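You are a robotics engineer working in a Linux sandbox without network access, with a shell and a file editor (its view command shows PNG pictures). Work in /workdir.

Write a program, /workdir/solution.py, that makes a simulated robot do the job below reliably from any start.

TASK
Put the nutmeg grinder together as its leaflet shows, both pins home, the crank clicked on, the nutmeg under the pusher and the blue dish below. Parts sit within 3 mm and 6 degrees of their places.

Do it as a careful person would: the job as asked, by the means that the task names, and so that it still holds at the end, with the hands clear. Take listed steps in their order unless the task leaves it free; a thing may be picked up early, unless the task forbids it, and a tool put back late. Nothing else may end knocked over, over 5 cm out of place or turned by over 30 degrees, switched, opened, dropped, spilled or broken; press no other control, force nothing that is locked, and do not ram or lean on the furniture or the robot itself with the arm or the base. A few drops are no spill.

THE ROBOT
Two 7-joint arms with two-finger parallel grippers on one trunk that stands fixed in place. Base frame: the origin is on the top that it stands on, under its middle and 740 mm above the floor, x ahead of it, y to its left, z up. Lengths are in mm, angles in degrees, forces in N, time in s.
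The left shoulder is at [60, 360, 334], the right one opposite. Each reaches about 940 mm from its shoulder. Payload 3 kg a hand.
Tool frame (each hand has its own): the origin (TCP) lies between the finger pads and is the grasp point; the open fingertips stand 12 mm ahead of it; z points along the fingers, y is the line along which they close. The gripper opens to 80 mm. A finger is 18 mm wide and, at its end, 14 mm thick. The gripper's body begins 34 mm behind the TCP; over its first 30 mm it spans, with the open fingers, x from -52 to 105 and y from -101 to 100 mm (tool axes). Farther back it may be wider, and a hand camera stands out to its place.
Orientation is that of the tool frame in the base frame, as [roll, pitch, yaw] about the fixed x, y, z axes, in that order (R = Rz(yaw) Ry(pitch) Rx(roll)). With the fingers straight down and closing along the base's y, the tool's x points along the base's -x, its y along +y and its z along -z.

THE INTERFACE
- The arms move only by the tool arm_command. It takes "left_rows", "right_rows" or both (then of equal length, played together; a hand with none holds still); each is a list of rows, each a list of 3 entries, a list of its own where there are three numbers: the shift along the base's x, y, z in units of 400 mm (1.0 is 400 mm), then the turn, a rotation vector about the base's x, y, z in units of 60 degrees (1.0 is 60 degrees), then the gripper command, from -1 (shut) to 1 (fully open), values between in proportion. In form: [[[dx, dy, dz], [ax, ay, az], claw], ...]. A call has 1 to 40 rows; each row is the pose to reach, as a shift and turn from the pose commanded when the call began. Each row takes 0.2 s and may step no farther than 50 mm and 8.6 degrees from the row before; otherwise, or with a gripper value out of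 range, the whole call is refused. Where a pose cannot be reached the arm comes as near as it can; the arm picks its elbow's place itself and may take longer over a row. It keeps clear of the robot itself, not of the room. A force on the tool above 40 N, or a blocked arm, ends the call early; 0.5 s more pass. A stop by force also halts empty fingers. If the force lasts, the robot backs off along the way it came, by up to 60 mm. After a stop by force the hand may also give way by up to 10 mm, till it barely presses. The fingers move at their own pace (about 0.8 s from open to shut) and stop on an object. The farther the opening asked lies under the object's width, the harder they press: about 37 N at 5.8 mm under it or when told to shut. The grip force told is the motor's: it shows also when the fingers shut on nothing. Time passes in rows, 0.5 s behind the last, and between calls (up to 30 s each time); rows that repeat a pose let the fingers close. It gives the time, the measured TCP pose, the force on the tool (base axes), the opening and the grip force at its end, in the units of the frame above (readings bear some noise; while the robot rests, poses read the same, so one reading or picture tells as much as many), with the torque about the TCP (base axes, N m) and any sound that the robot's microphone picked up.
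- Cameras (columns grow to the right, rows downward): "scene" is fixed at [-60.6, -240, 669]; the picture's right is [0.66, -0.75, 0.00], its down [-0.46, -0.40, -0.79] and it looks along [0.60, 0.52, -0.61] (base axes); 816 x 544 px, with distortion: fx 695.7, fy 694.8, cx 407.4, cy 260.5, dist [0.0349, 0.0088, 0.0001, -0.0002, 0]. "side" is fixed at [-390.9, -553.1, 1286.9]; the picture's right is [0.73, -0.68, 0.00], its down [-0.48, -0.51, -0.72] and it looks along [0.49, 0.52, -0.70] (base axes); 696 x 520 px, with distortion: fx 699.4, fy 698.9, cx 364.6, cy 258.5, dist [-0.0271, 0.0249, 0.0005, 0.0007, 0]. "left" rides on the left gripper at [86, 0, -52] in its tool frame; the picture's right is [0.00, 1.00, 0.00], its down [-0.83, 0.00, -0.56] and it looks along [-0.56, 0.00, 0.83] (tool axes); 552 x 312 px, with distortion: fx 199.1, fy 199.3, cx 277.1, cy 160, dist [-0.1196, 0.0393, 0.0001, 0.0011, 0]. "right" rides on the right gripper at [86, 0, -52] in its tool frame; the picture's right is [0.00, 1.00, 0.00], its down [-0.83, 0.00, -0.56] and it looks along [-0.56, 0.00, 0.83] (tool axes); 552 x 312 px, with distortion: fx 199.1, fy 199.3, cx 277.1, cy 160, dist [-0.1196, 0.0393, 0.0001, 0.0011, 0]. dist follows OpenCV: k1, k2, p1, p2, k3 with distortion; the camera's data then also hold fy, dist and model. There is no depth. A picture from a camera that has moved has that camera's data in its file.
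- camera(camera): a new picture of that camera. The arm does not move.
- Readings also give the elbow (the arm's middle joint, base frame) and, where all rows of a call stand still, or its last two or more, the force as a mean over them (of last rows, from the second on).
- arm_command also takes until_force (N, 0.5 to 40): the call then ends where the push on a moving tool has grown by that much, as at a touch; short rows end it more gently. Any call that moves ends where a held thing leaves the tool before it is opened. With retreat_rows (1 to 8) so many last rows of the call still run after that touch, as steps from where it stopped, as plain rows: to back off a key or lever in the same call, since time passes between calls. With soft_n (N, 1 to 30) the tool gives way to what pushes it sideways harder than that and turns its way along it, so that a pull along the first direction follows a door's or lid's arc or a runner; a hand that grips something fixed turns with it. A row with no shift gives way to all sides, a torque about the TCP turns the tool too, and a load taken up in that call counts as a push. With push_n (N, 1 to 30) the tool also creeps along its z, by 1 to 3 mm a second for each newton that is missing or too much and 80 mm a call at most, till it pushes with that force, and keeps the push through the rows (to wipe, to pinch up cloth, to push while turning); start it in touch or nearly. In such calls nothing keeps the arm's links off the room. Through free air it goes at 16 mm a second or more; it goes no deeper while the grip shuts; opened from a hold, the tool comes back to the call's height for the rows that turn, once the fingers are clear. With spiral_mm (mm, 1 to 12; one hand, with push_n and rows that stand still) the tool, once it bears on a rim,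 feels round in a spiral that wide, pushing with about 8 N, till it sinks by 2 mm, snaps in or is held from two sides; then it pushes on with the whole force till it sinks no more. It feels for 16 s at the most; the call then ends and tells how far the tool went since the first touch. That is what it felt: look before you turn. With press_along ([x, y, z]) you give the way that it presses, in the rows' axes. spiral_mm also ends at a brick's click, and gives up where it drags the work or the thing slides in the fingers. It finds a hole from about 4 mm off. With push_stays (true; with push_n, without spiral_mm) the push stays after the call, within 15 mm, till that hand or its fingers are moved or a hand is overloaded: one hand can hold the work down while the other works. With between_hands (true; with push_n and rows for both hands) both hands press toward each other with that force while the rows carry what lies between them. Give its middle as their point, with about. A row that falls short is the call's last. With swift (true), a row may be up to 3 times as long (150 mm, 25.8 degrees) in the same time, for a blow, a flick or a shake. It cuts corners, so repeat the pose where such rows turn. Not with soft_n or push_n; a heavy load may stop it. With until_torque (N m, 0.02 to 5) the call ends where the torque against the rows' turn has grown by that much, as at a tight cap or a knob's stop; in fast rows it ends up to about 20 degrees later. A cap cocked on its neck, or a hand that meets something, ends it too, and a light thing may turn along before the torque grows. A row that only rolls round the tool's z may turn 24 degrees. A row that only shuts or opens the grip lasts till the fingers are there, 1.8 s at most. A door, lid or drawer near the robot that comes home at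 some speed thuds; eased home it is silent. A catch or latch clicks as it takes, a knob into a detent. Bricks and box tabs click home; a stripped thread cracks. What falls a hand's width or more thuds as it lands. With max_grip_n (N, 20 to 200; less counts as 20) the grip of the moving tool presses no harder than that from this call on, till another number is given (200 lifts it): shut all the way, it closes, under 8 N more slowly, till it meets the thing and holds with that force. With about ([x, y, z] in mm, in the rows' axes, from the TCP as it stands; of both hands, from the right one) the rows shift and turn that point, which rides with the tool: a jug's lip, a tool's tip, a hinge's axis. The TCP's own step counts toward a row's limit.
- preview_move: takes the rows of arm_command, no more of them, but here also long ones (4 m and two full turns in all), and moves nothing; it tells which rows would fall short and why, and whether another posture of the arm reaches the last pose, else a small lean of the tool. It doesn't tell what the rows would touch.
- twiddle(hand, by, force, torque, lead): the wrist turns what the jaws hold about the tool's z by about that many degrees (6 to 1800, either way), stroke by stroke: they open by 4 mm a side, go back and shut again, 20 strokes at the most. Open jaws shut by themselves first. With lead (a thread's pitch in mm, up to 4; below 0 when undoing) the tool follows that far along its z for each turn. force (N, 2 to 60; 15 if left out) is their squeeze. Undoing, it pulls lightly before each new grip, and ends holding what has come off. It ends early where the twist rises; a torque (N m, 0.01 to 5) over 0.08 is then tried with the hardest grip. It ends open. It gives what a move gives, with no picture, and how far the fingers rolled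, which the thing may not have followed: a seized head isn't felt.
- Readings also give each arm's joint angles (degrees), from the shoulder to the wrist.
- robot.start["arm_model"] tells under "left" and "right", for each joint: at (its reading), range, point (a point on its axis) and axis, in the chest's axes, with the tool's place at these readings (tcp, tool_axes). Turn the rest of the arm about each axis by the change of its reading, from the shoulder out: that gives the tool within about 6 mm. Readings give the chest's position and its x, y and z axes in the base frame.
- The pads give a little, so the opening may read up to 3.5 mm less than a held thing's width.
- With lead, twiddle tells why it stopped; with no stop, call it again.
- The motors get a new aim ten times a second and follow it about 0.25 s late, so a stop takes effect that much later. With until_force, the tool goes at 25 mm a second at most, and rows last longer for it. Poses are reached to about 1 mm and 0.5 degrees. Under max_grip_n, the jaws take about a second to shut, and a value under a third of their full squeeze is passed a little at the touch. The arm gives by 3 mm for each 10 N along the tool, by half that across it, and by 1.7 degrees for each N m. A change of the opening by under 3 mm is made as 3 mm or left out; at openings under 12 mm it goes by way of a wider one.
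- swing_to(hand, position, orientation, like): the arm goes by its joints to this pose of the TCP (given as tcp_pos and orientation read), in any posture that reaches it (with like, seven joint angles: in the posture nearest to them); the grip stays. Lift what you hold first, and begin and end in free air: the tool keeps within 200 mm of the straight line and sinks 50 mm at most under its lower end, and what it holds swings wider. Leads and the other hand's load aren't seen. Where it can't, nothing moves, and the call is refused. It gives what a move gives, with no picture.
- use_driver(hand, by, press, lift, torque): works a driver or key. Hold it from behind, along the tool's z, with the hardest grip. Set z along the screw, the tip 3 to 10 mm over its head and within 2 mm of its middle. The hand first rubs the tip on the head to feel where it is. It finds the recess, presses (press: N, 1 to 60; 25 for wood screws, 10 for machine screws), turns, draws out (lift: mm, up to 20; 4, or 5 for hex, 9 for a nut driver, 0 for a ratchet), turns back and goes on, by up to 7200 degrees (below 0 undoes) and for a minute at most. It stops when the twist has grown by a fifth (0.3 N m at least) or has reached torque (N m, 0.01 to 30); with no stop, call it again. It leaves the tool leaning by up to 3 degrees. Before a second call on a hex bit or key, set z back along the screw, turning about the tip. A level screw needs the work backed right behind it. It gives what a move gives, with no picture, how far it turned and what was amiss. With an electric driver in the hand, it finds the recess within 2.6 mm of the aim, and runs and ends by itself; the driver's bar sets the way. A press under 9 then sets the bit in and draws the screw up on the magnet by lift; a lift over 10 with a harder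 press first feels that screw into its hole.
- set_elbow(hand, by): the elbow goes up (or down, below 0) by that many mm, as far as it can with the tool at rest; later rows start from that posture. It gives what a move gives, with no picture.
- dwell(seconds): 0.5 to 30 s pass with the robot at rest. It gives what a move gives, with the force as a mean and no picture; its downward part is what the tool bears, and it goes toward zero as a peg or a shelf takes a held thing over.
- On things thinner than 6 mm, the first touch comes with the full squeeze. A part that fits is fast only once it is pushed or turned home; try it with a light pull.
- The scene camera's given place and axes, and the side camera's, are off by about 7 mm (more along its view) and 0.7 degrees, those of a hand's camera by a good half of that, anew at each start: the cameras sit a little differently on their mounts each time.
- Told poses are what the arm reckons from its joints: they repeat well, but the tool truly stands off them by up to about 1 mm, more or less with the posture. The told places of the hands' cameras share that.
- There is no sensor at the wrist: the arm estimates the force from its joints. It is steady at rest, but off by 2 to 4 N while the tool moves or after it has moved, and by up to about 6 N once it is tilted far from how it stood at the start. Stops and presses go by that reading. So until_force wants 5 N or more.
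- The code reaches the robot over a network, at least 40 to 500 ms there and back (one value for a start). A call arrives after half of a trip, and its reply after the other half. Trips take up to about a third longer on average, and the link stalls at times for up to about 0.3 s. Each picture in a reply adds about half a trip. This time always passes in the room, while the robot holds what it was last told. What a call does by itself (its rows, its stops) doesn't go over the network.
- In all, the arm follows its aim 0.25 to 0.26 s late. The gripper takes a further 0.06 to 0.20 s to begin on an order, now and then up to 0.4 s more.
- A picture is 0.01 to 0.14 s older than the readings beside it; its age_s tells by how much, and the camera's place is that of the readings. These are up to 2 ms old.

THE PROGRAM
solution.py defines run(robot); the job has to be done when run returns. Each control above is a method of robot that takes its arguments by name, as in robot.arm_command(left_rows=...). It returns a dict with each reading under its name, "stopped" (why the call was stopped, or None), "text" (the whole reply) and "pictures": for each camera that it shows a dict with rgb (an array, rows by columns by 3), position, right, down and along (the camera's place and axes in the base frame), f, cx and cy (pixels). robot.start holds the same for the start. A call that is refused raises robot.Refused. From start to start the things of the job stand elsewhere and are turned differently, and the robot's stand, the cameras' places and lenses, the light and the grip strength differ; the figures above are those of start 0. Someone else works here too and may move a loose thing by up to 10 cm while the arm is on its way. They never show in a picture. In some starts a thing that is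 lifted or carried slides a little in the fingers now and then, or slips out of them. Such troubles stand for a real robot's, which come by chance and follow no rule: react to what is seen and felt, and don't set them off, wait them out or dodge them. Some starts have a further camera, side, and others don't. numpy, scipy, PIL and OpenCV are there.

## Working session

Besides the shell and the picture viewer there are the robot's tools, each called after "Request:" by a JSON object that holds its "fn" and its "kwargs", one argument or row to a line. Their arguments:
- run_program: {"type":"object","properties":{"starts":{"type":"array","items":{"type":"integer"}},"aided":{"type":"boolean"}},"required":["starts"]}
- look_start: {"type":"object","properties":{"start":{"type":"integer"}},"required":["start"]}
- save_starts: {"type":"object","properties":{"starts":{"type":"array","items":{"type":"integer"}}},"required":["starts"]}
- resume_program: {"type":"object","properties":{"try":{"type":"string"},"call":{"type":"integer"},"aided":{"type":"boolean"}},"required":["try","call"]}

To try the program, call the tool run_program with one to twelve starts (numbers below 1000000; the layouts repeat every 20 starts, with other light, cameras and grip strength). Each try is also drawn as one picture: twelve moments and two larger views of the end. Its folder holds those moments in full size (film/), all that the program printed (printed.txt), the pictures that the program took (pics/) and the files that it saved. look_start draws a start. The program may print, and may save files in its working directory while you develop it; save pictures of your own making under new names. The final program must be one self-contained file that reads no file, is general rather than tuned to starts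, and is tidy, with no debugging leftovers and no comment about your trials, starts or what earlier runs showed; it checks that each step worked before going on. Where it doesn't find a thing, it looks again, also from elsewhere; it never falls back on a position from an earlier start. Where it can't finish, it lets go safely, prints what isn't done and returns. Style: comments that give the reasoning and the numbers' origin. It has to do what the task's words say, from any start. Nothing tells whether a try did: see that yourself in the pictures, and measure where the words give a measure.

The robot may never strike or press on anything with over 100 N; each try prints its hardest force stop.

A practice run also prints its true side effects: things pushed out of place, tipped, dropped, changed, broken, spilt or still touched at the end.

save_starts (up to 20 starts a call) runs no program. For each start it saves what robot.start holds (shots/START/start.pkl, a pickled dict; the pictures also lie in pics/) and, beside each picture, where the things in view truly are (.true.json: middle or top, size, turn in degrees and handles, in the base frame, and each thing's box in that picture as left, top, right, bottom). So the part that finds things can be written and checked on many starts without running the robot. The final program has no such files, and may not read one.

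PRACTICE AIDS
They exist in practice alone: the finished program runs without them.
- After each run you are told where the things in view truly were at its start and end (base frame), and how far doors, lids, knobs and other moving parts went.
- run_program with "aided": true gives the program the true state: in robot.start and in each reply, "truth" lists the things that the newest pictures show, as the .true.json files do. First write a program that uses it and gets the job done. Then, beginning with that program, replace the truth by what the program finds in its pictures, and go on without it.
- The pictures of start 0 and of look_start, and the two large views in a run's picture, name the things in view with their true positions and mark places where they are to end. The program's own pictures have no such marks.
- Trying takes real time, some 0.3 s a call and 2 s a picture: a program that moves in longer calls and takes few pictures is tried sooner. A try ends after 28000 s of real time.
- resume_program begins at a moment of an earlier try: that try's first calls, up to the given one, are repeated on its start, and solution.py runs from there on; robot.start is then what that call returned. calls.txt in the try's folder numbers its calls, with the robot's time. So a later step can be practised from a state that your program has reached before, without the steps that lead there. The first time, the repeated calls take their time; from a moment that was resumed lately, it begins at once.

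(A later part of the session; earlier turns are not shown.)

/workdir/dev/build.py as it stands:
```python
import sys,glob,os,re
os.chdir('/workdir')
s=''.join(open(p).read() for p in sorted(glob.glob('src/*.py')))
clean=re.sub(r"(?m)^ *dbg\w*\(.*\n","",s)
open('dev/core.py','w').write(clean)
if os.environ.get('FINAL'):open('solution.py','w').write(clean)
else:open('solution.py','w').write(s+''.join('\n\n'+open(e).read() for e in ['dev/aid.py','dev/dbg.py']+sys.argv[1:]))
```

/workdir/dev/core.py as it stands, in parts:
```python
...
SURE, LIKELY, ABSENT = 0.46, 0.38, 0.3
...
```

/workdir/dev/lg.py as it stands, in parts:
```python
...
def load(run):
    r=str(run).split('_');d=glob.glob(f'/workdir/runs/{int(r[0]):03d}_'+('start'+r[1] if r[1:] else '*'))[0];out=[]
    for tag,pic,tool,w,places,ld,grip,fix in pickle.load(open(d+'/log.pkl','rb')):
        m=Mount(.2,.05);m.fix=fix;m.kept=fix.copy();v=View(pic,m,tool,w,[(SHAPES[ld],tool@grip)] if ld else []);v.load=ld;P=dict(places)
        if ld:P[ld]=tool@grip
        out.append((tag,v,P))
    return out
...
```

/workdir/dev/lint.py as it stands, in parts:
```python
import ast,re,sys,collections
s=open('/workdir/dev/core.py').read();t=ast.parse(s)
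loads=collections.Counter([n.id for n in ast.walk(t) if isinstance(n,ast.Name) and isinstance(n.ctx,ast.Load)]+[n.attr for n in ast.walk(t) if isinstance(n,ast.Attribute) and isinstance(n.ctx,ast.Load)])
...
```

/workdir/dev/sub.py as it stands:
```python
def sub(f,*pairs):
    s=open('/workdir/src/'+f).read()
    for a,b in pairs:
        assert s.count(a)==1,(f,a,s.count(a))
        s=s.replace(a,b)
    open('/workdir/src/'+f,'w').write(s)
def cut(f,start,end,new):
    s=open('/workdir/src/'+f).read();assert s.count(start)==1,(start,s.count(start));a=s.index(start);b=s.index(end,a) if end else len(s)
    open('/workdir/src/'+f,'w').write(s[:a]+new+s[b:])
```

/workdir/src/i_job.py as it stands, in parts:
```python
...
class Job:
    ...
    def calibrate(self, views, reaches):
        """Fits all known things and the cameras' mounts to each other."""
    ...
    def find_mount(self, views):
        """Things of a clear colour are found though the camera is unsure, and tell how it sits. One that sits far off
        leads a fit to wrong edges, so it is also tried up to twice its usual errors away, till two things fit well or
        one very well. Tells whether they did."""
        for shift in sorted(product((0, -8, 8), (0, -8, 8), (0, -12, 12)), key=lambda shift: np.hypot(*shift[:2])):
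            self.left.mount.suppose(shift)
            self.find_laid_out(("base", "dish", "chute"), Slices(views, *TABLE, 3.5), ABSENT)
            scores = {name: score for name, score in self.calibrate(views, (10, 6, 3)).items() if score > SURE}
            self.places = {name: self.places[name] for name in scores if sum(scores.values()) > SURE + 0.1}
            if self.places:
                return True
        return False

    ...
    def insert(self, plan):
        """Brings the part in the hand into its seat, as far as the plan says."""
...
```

```bash
cd /workdir; sed -i 's/self.calibrate(views, (10, 6, 3)).items()/self.calibrate(views, (10, 10, 6, 6, 3)).items()/' src/i_job.py; grep -n "10, 10, 6" src/i_job.py | awk '{print length($0)}'; python3 - <<'E'
import glob,json,cv2,numpy as np
d='runs/079_start102/'
fs=sorted(glob.glob(d+'pics/*_left.png'),key=lambda f:int(f.split('/')[-1].split('_')[0]))[1:]
cams=[l.split() for l in open(d+'calls.txt') if 'camera' in l]
ims=[]
for f,c in zip(fs,cams):
    p=json.load(open(f[:-3]+'json'))
    if 380<float(c[1])<760:
        if p['position'][2]>335 and p['along'][2]<-.99:
            print(c[0],c[1],p['position'],end='; ')
            if abs(p['position'][0]-440)<50 and p['position'][1]<200:
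                im=cv2.imread(f);cv2.putText(im,c[0]+' '+c[1],(5,20),0,.6,(255,0,255),2);ims.append(im)
cv2.imwrite('pics/a.png',np.hstack(ims[:3]) if len(ims)<4 else np.vstack([np.hstack(ims[:2]),np.hstack(ims[2:4])]))
E
```

```text
121
247 460.9 [290.7, 139.0, 342.8]; 250 465.5 [480.5, 121.3, 343.0]; 253 469.6 [660.7, 140.6, 343.3]; 255 471.4 [660.9, 320.2, 344.0]; 258 475.4 [480.6, 319.7, 343.4]; 261 481.7 [300.4, 329.9, 343.1]; 317 615.9 [210.1, 140.1, 343.1]; 319 618.8 [400.3, 120.7, 343.2]; 322 623.6 [580.5, 139.6, 343.1]; 329 646.7 [581.2, 319.3, 343.8]; 335 665.2 [401.1, 320.5, 342.8]; 338 672.2 [219.7, 330.9, 343.2]; 353 730.3 [250.6, 169.6, 344.3]; 356 735.3 [440.7, 150.7, 342.8]; 359 739.5 [620.6, 169.9, 343.8]; 362 742.3 [620.5, 350.1, 393.8]; 364 745.7 [440.3, 350.1, 343.0]; 367 752.0 [260.4, 359.5, 343.1]; 
```

View /workdir/pics/a.png

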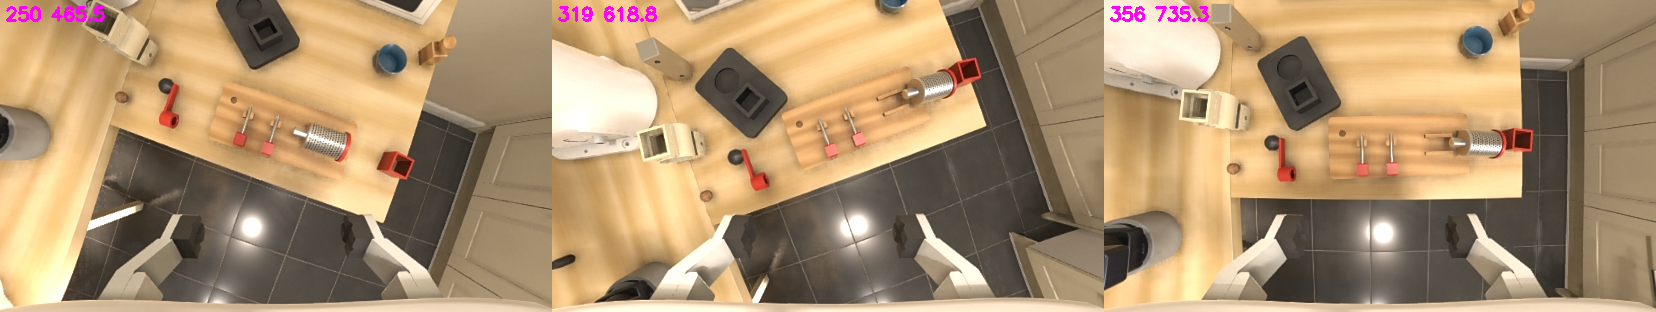

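```bash
cd /workdir; python3 - <<'E'
import sys; sys.path.insert(0,'/workdir/dev')
from sub import *
sub('i_job.py',
('''            scores = {name: score for name, score in self.calibrate(views, (10, 10, 6, 6, 3)).items() if score > SURE}
            self.places = {name: self.places[name] for name in scores if sum(scores.values()) > SURE + 0.1}
''','''            good = {name: score for name, score in self.calibrate(views, (10, 10, 6, 6, 3)).items() if score > SURE}
            self.places = {name: self.places[name] for name in good if sum(good.values()) > SURE + 0.1}
'''))
E
export OMP_NUM_THREADS=1 OPENBLAS_NUM_THREADS=1; python3 dev/build.py; python3 dev/lint.py
```

```text
unused def run
undefined set()
2647 lines; >120: 0 >130: 0
```

Request:
{"fn": "resume_program", "kwargs": {
  "try": "079_start102",
  "call": 355
}}

```text
start 102: the program ran to its end; ended at 1597 s after 291 calls; force stops 0; side effects: none; picture: runs/080_start102/film.png
truly, at the start (base frame, mm): iron grinder base middle [365.0, 346.0, 20.0], turned 139.0 degrees; square column middle [198.0, 375.0, 40.0], turned -179.0 degrees; lock pin middle [412.0, 158.0, 19.0], turned 2.0 degrees; grinder housing middle [173.0, 231.0, 47.0], turned -96.0 degrees; lock pin middle [462.0, 159.0, 19.0], turned 2.0 degrees; grating drum middle [537.0, 176.0, 39.0], turned -158.0 degrees; feed chute middle [638.0, 117.0, 21.0], turned -89.0 degrees; round nutmeg middle [170.0, 134.0, 11.0], turned 114.0 degrees; wooden pusher middle [689.0, 405.0, 30.0], turned -67.0 degrees; blue catch dish middle [618.0, 364.0, 12.0], turned -168.0 degrees; red grinder crank middle [263.0, 152.0, 14.0], turned -89.0 degrees; grinder leaflet middle [451.0, 561.0, 133.0], turned 0.0 degrees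; drum rest middle [477.0, 174.0, 11.0], turned 2.0 degrees
truly, at the end (base frame, mm): iron grinder base middle [294.0, 289.0, 20.0], turned 119.0 degrees; square column middle [198.0, 375.0, 40.0], turned -179.0 degrees; lock pin middle [412.0, 158.0, 19.0], turned 2.0 degrees; grinder housing middle [173.0, 231.0, 47.0], turned -96.0 degrees; lock pin middle [462.0, 159.0, 19.0], turned 2.0 degrees; grating drum middle [600.0, 177.0, 33.0], turned 47.0 degrees; feed chute middle [684.0, 184.0, 21.0], turned -95.0 degrees; round nutmeg middle [170.0, 134.0, 11.0], turned 114.0 degrees; wooden pusher middle [689.0, 405.0, 30.0], turned -67.0 degrees; blue catch dish middle [618.0, 364.0, 12.0], turned -168.0 degrees; red grinder crank middle [263.0, 152.0, 14.0], turned -89.0 degrees
making room: the hands have no room for it
making room: the hands have no room for it
making room: the hands have no room for it
making room: the hands have no room for it
making room: the hands have no room for it
making room: the hands have no room for it
making room: the hands have no room for it
making room: the hands have no room for it
making room: the hands have no room for it
making room: the hands have no room for it
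making room: the hands have no room for it
making room: the hands have no room for it
Not finished: making room failed 12 times. Still to be put in: column, pin1, housing, pin2, drum, crank, chute, nutmeg, pusher, dish.
```

```bash
cd /workdir; cut -c1-330 runs/080_start102/dbg.txt | grep -v "\[look\|still" | head -50; tail -2 runs/080_start102/dbg.txt
```

```text
cal [array([  3.24,   1.39, -16.23,   0.14,   0.39,   0.23]), array([0., 0., 0., 0., 0., 0.])] {'base': 0.61, 'dish': 0.53, 'chute': 0.61}
cal [array([  2.99,   0.88, -16.35,   0.07,   0.42,   0.25]), array([0., 0., 0., 0., 0., 0.])] {'base': 0.61, 'dish': 0.53, 'chute': 0.61, 'crank': 0.6, 'housing': 0.54, 'pin1': 0.52, 'pin2': 0.51, 'column': 0.51, 'pusher': 0.52, 'nutmeg': 0.73}
locate drum [(0.31, [616.0, 187.0, 39.0])]
  close [616. 187.  39.] 3 None
cal [array([  2.96,   0.72, -16.37,   0.05,   0.43,   0.26]), array([0., 0., 0., 0., 0., 0.])] {'base': 0.61, 'dish': 0.52, 'chute': 0.62, 'crank': 0.63, 'housing': 0.54, 'pin1': 0.55, 'pin2': 0.52, 'column': 0.49, 'pusher': 0.54, 'nutmeg': 0.75}
locate drum [(0.35, [615.0, 175.0, 39.0]), (0.31, [616.0, 187.0, 39.0]), (0.2, [238.0, 159.0, 39.0])]
  close [615. 175.  39.] 3 None
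locate drum [(0.38, [616.0, 177.0, 24.0]), (0.35, [614.0, 177.0, 34.0]), (0.32, [615.0, 175.0, 39.0]), (0.31, [615.0, 175.0, 40.0])]
  close [616. 177.  24.] 3 (0.59, [613.0, 176.0, 30.0])
refound drum [644.1, 175.4, 24.1] [47.9, 74.0, -131.9]
cal [array([  3.1 ,   0.62, -16.37,   0.04,   0.41,   0.25]), array([0., 0., 0., 0., 0., 0.])] {'base': 0.62, 'dish': 0.52, 'chute': 0.64, 'crank': 0.63, 'housing': 0.54, 'pin1': 0.56, 'pin2': 0.52, 'column': 0.5, 'pusher': 0.54, 'nutmeg': 0.76, 'drum': 0.53, 'rest': 0.52}
cal [array([ 2.750e+00,  3.400e-01, -1.642e+01,  1.000e-02,  4.500e-01,
        2.400e-01]), array([0., 0., 0., 0., 0., 0.])] {'base': 0.61, 'dish': 0.52, 'chute': 0.63, 'crank': 0.6, 'housing': 0.54, 'pin1': 0.55, 'pin2': 0.52, 'column': 0.49, 'pusher': 0.54, 'nutmeg': 0.74, 'drum': 0.53, 'rest': 0.51}
cal [array([  2.76,   0.31, -16.44,   0.  ,   0.45,   0.23]), array([ 4.46, -0.68, -2.4 ,  0.12,  0.03,  0.18])] {'base': 0.62, 'dish': 0.52, 'chute': 0.63, 'crank': 0.61, 'housing': 0.54, 'pin1': 0.55, 'pin2': 0.52, 'column': 0.49, 'pusher': 0.54, 'nutmeg': 0.75, 'drum': 0.53, 'rest': 0.51}
cal [array([  2.65,   0.05, -16.62,  -0.02,   0.45,   0.21]), array([ 3.21,  0.48, -1.98,  0.13,  0.1 ,  0.15])] {'base': 0.62, 'dish': 0.52, 'chute': 0.64, 'crank': 0.59, 'housing': 0.54, 'pin1': 0.55, 'pin2': 0.52, 'column': 0.49, 'pusher': 0.53, 'nutmeg': 0.75, 'drum': 0.53, 'rest': 0.52}
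cal [array([  2.6 ,  -0.03, -16.67,  -0.02,   0.45,   0.19]), array([ 3.42,  0.59, -2.22,  0.11,  0.12,  0.13])] {'base': 0.63, 'dish': 0.52, 'chute': 0.64, 'crank': 0.6, 'housing': 0.55, 'pin1': 0.55, 'pin2': 0.53, 'column': 0.49, 'pusher': 0.53, 'nutmeg': 0.74, 'drum': 0.53, 'rest': 0.52}
found {'base': ([295.0, 288.0], 119), 'dish': ([619.0, 364.0], 0), 'chute': ([685.0, 183.0], 85), 'leaflet': ([453.0, 463.0], 0), 'crank': ([266.0, 124.0], 91), 'housing': ([173.0, 228.0], -96), 'pin1': ([463.0, 145.0], 3), 'pin2': ([413.0, 143.0], 2), 'column': ([199.0, 374.0], 1), 'pusher': ([691.0, 404.0], 22), 'nutmeg': ([17
drag base 0 None
TROUBLE making room the hands have no room for it 86
   swing [ 14. -23.   0. 144.   0.  58.  14.] [ 0.  0. -0. -0. -0.  0. -0.] [0.8 0.2] 972.4
drag base 0 None
TROUBLE making room the hands have no room for it 106
drag base 0 None
TROUBLE making room the hands have no room for it 124
drag base 0 None
TROUBLE making room the hands have no room for it 142
drag base 0 None
TROUBLE making room the hands have no room for it 159
drag base 0 None
TROUBLE making room the hands have no room for it 177
drag base 0 None
TROUBLE making room the hands have no room for it 194
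drag base 0 None
TROUBLE making room the hands have no room for it 213
drag base 0 None
TROUBLE making room the hands have no room for it 230
drag base 0 None
TROUBLE making room the hands have no room for it 248
drag base 0 None
TROUBLE making room the hands have no room for it 266
drag base 0 None
TROUBLE making room the hands have no room for it 286
   swing [ -5. -22.  -0. 112.   4.  50.  83.] [-0. -0.  0.  0.  0. -0. -0.] [0.1 0.2] 1596.7
cpu 2853
   swing [ -5. -22.  -0. 112.   4.  50.  83.] [-0. -0.  0.  0.  0. -0. -0.] [0.1 0.2] 1596.7
cpu 2853
```

```bash
cd /workdir; sed -n '/^LOOSE/,$p' src/h_plan.py | sed -n 1,200p
```

```text
LOOSE = ("column", "housing", "crank", "chute", "nutmeg", "pusher", "dish")     # these stand on the bare table
HARDEST_FIRST = ("pin1", "pin2", "dish", "crank", "drum", "housing", "column", "chute", "pusher", "nutmeg")
UNDOABLE, ONE_MOVE = 50.0, 4.0      # what it costs if a step can't be done, and to move a part once more


def without(places, names):
    return {name: T for name, T in places.items() if name not in names}


def has_air(name, poses, places):
    return air_round(name, poses, places, 11) > 10


def table_corner(places):
    """The x and y to which the table surely reaches on its two open sides, ahead and to the right. Its edges run
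    along the base's axes, and lie beyond the feet of the rest and the leaflet and the middles of the parts."""
    P = np.vstack([apply(T, SHAPES[name].tri.reshape(-1, 3) if name in ("rest", "leaflet") else np.zeros((1, 3)))
                   for name, T in places.items() if name in ("rest", "leaflet", *LOOSE)])
    return P[P[:, 2] < 12, 0].max(), P[P[:, 2] < 12, 1].min()


def table_spots(name, places, yaws, step, lying=EYE4):
    """Poses of a part all over the table before the leaflet, on a grid through its present place."""
    (x, y), (far, near) = np.round(places[name][:2, 3]) % step, table_corner(places)
    inset = {"base": 60, "drum": 45, "crank": 40, "pin": 35, "nutmeg": 60}.get(kind(name), 25)    # a nutmeg may roll
    return np.array([TR(i, j, 0) @ RZ(yaw) @ lying for i in np.arange(x, far - inset, step) if i > 190
                     for j in np.arange(y, places["leaflet"][1, 3], step) if j > near + inset for yaw in yaws])


def lack(arms, names, places, floor=UNDOABLE, undoable=UNDOABLE):
    """What these steps lack of a fair margin, summed up. The sum ends once it has passed `floor`."""
    total = 0.0
    for name in sorted(names, key=HARDEST_FIRST.index):
        if total >= floor:
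            break
        plan = plan_step(arms, name, built_up_to(name, places), enough=3)
        # The dish goes in close under the housing wherever the base stands.
        total += max((1 if name == "dish" else 3) - plan.margin, 0) if plan else undoable
    return total


def rate_holds(arm, name, T, places, among=True, taking=True):
    """For each hold on a part at T, the margin with which a hand takes it or lets it go, and the alike pose that
    gives this margin."""
    G, widths, _ = HOLDS[kind(name)]
    solids, alike = solids_of(places, but=[name]) + arm.other.as_solids(arm.other.parked), alike_poses(name, T)
    tool = alike[:, None] @ G
    usable = among & (np.abs(tool[..., 2, 1]) < 0.4) & (tool[..., 2, 2] < -0.2) & (tool[..., 2, 3] > 12)
    margin = np.full(usable.shape, -99.0)
    for width in set(widths[usable.any(0)]):
        k = usable & (widths == width)
        # Symmetry brings the same tool pose up again and again, so each is rated once.
        _, first, again = np.unique((tool[k].reshape(-1, 16) + 1000).round(2), True, True, axis=0)
        S = tool[k][first]
        rated = (plan_takes(arm, S, width, solids)[0] if taking else
                 margins(arm, [S, TR(0, 0, 17) @ S, S @ TR(0, 0, -BACK)], width + SLACKEN, solids))
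        margin[k] = rated[again.ravel()]
    best = (margin - aslant(tool) * (margin > 0) / 99).argmax(0)
    return margin[best, np.arange(len(G))], alike[best]


def plan_shifts(arms, name, spots, places):
    """Yields how a part is moved, for each of the spots on the table that it can be moved to."""
    G, widths, costs = HOLDS[kind(name)]
    takes = [(arm, *rate_holds(arm, name, places[name], places)) for arm in arms]
    for T in spots:
        for arm, take, lying in takes if has_air(name, T, places)[0] else ():
            put, there = rate_holds(arm, name, T, places, take > 0, False)
            margin = np.minimum(take, put)
            worth = np.where(margin > 0, margin - costs - aslant(lying @ G) - aslant(there @ G), -99)
            k = worth.argmax()
            if margin[k] > 0:
                yield Plan(name, worth[k], margin[k], arm, G[k], widths[k], lying[k], goal_on_table(there[k]))
                break


def plan_shift(arms, name, T, places):
    return next(plan_shifts(arms, name, [T], places), None)


# Let go in these poses, a dish that lay upside down and a crank that lay on its hub fall over to the better.
TIPPING = {"dish": laid("dish", (RX(100), 360)), "crank": laid("crank", (RX(-110), 360), (RX(110), 360))}


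def unease(arms, spots):
    """The left hand is most at ease some 450 mm from its shoulder."""
    return np.abs(np.linalg.norm(spots[:, :2, 3] - arms[0].chain.shoulder[:2], axis=1) - 450) / 3


def plan_stopover(arms, name, spots, goals, places):
    """No one hold brings the part to any of the goals. So it is first laid down, turned or tipped, on a roomy one
    of the spots, where it can be taken with a hold that does; if need be, twice."""
    roomy = []
    for T in spots[np.argsort(unease(arms, spots) - air_round(name, spots, without(places, ["rest"]), 90))]:
        if len(roomy) < 4 and all(gap(T, other)[0] > 80 for other in roomy):
            roomy.append(T)
    poses = np.array([pose(T[:3, 3] * [1, 1, 0]) @ RZ(yaw) @ lying for T in roomy
                      for lying, period in LYING[name] + TIPPING.get(name, []) for yaw in range(0, period, 30)])
    poses = poses[has_air(name, poses, places)]
    rated = np.array([rate_holds(arms[0], name, T, places)[0] for T in poses])
    onward = np.max([rate_holds(arms[0], name, T, places, taking=False)[0] for T in goals], 0)
    for _ in range(2):
        worth = np.minimum(rated, onward).max(1)
        plan = next(plan_shifts(arms, name, poses[np.argsort(-worth)[:(worth > 0).sum()]], places), None)
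        if plan:
            return plan
        onward = np.minimum(rated, worth[:, None]).max(0)
    return None


def plan_site(arms, places):
    """Where the base should stand, or None if it may stay. Drum and crank come from its two ends and the pins
    from its front, so the leaflet is best behind it. Loose parts can be cleared away, at a cost."""
    base, front, bare = places["base"], yaw_of(places["leaflet"]), without(places, LOOSE)
    sites = table_spots("base", places, front + np.arange(-45, 46, 15), 20)
    sites = sites[has_air("base", sites, bare)]
    costs = (ONE_MOVE * (1 + sum(~has_air("base", sites, {name: places[name]}) for name in LOOSE))
             + [gap(T, base)[0] / 100 + abs(wrap(yaw_of(T) - front)) / 30 for T in sites])
    best, least = None, UNDOABLE
    for tries, (cost, T) in enumerate([(0.0, base)] + sorted(zip(costs, sites), key=lambda site: site[0])):
        if cost >= least - 1 or (tries > 60 and least < UNDOABLE):
            break
        cost += lack(arms, SEATS, {**bare, "base": T}, least - cost)
        if cost < least and (T is base or plan_shift(arms, "base", T, bare)):
            covered = [name for name in LOOSE if not has_air("base", T, {name: places[name]})[0]]
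            cost += lack(arms, SEATS, {**without(places, covered), "base": T}, least - cost, ONE_MOVE)
            if cost < least:
                best, least = None if T is base else T, cost
    return best


def blockers(doable, places, loose):
    """The fewest loose parts that must go elsewhere for something to become doable; None if that won't do."""
    gone = list(loose)
    if not doable(without(places, gone)):
        return None
    for name in loose:
        if doable(without(places, set(gone) - {name})):
            gone.remove(name)
    return gone


def plan_aside(arms, doable, places, steps, site):
    """A move of a loose part that brings something nearer to being doable, and spoils none of the steps that
    are left, for which the base will stand on `site`; or None."""
    gone = blockers(doable, places, sorted(steps, key=lambda name: name in LOOSE)) or []
    for name in gone:
        def can_be_taken(places):
            return any(rate_holds(arm, name, places[name], places)[0].max() > 0 for arm in arms)

        def can_follow(step, T):
            later = {**without(places, gone), name: T, "base": site}
            return lack(arms, [step], without(later, [name] if T is None else [])) < UNDOABLE

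        def will_do(T):
            return (can_follow(name, T) and doable({**without(places, gone), name: T})
                    and all(can_follow(step, T) for step in kept))

        if not can_be_taken(places):
            plan = plan_aside(arms, can_be_taken, places, [step for step in steps if step != name], site)
            if plan:
                return plan
            continue
        spots = np.vstack([table_spots(name, places, range(0, period, 45), 30, lying)
                           for lying, period in laid_out(name)])
        spots = spots[has_air(name, spots, places) & has_air(name, spots, {"base": site})]
        # The tower needs 150 mm round it. A little chance keeps the tries from crowding on one place.
        crowding = np.maximum(150 - np.linalg.norm(spots[:, :3, 3] - apply(site, [SOCKET_X, 0, 0]), axis=1), 0)
        costs = unease(arms, spots) + crowding + 60 * np.random.default_rng(0).random(len(spots))
        kept = [step for step in steps if step == name or can_follow(step, None)]
        spots = spots[np.argsort(costs)[:250]]
        plan = next((plan for plan in plan_shifts(arms, name, spots, places) if will_do(plan.goal.pose)), None)
        goals = [] if plan else list(islice(filter(will_do, spots), 8))
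        plan = plan_stopover(arms, name, spots, goals, places) if goals else plan
        if plan:
            return plan
    return None


NUDGE = 70.0    # mm; so far from the tower, a hand gets at any part


def ways_out(arms, name, places):
    """The directions in which a part is free to slide, each with what it gains: room, and above all a hold."""
    T, (far, near) = places[name], table_corner(places)
    for way in RZ(np.arange(0, 360, 20))[:, :3, 0]:
        air = air_round(name, [shifted(T, way * k + UP) for k in (0, 20, 45, NUDGE)], places, 80)
        x, y, _ = middle_of(name, T) + way * NUDGE
        if air[1:].min() > min(air[0], 0) - 1 and x < far - 25 and y > near + 25:
            there = shifted(T, way * NUDGE)
            margin = max(rate_holds(arm, name, there, places)[0].max() for arm in arms)
            if margin > 0 or air[-1] > air[0] + 20:
                yield way, air[-1] / 8 + (20 + 2 * margin if margin > 0 else -unease(arms, there[None])[0] / 2)


def plan_nudges(arm, name, places, ways):
    """How the shut fingers can slide a part in one of these directions. They come down 20 mm behind it, since their
    tips measure 17 mm from the middle to a corner, and pass 3 mm over the table, the rest or the base's plate."""
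    T, pushes = places[name], []
    solids = solids_of(places, but=[name]) + arm.other.as_solids(arm.other.parked)
```

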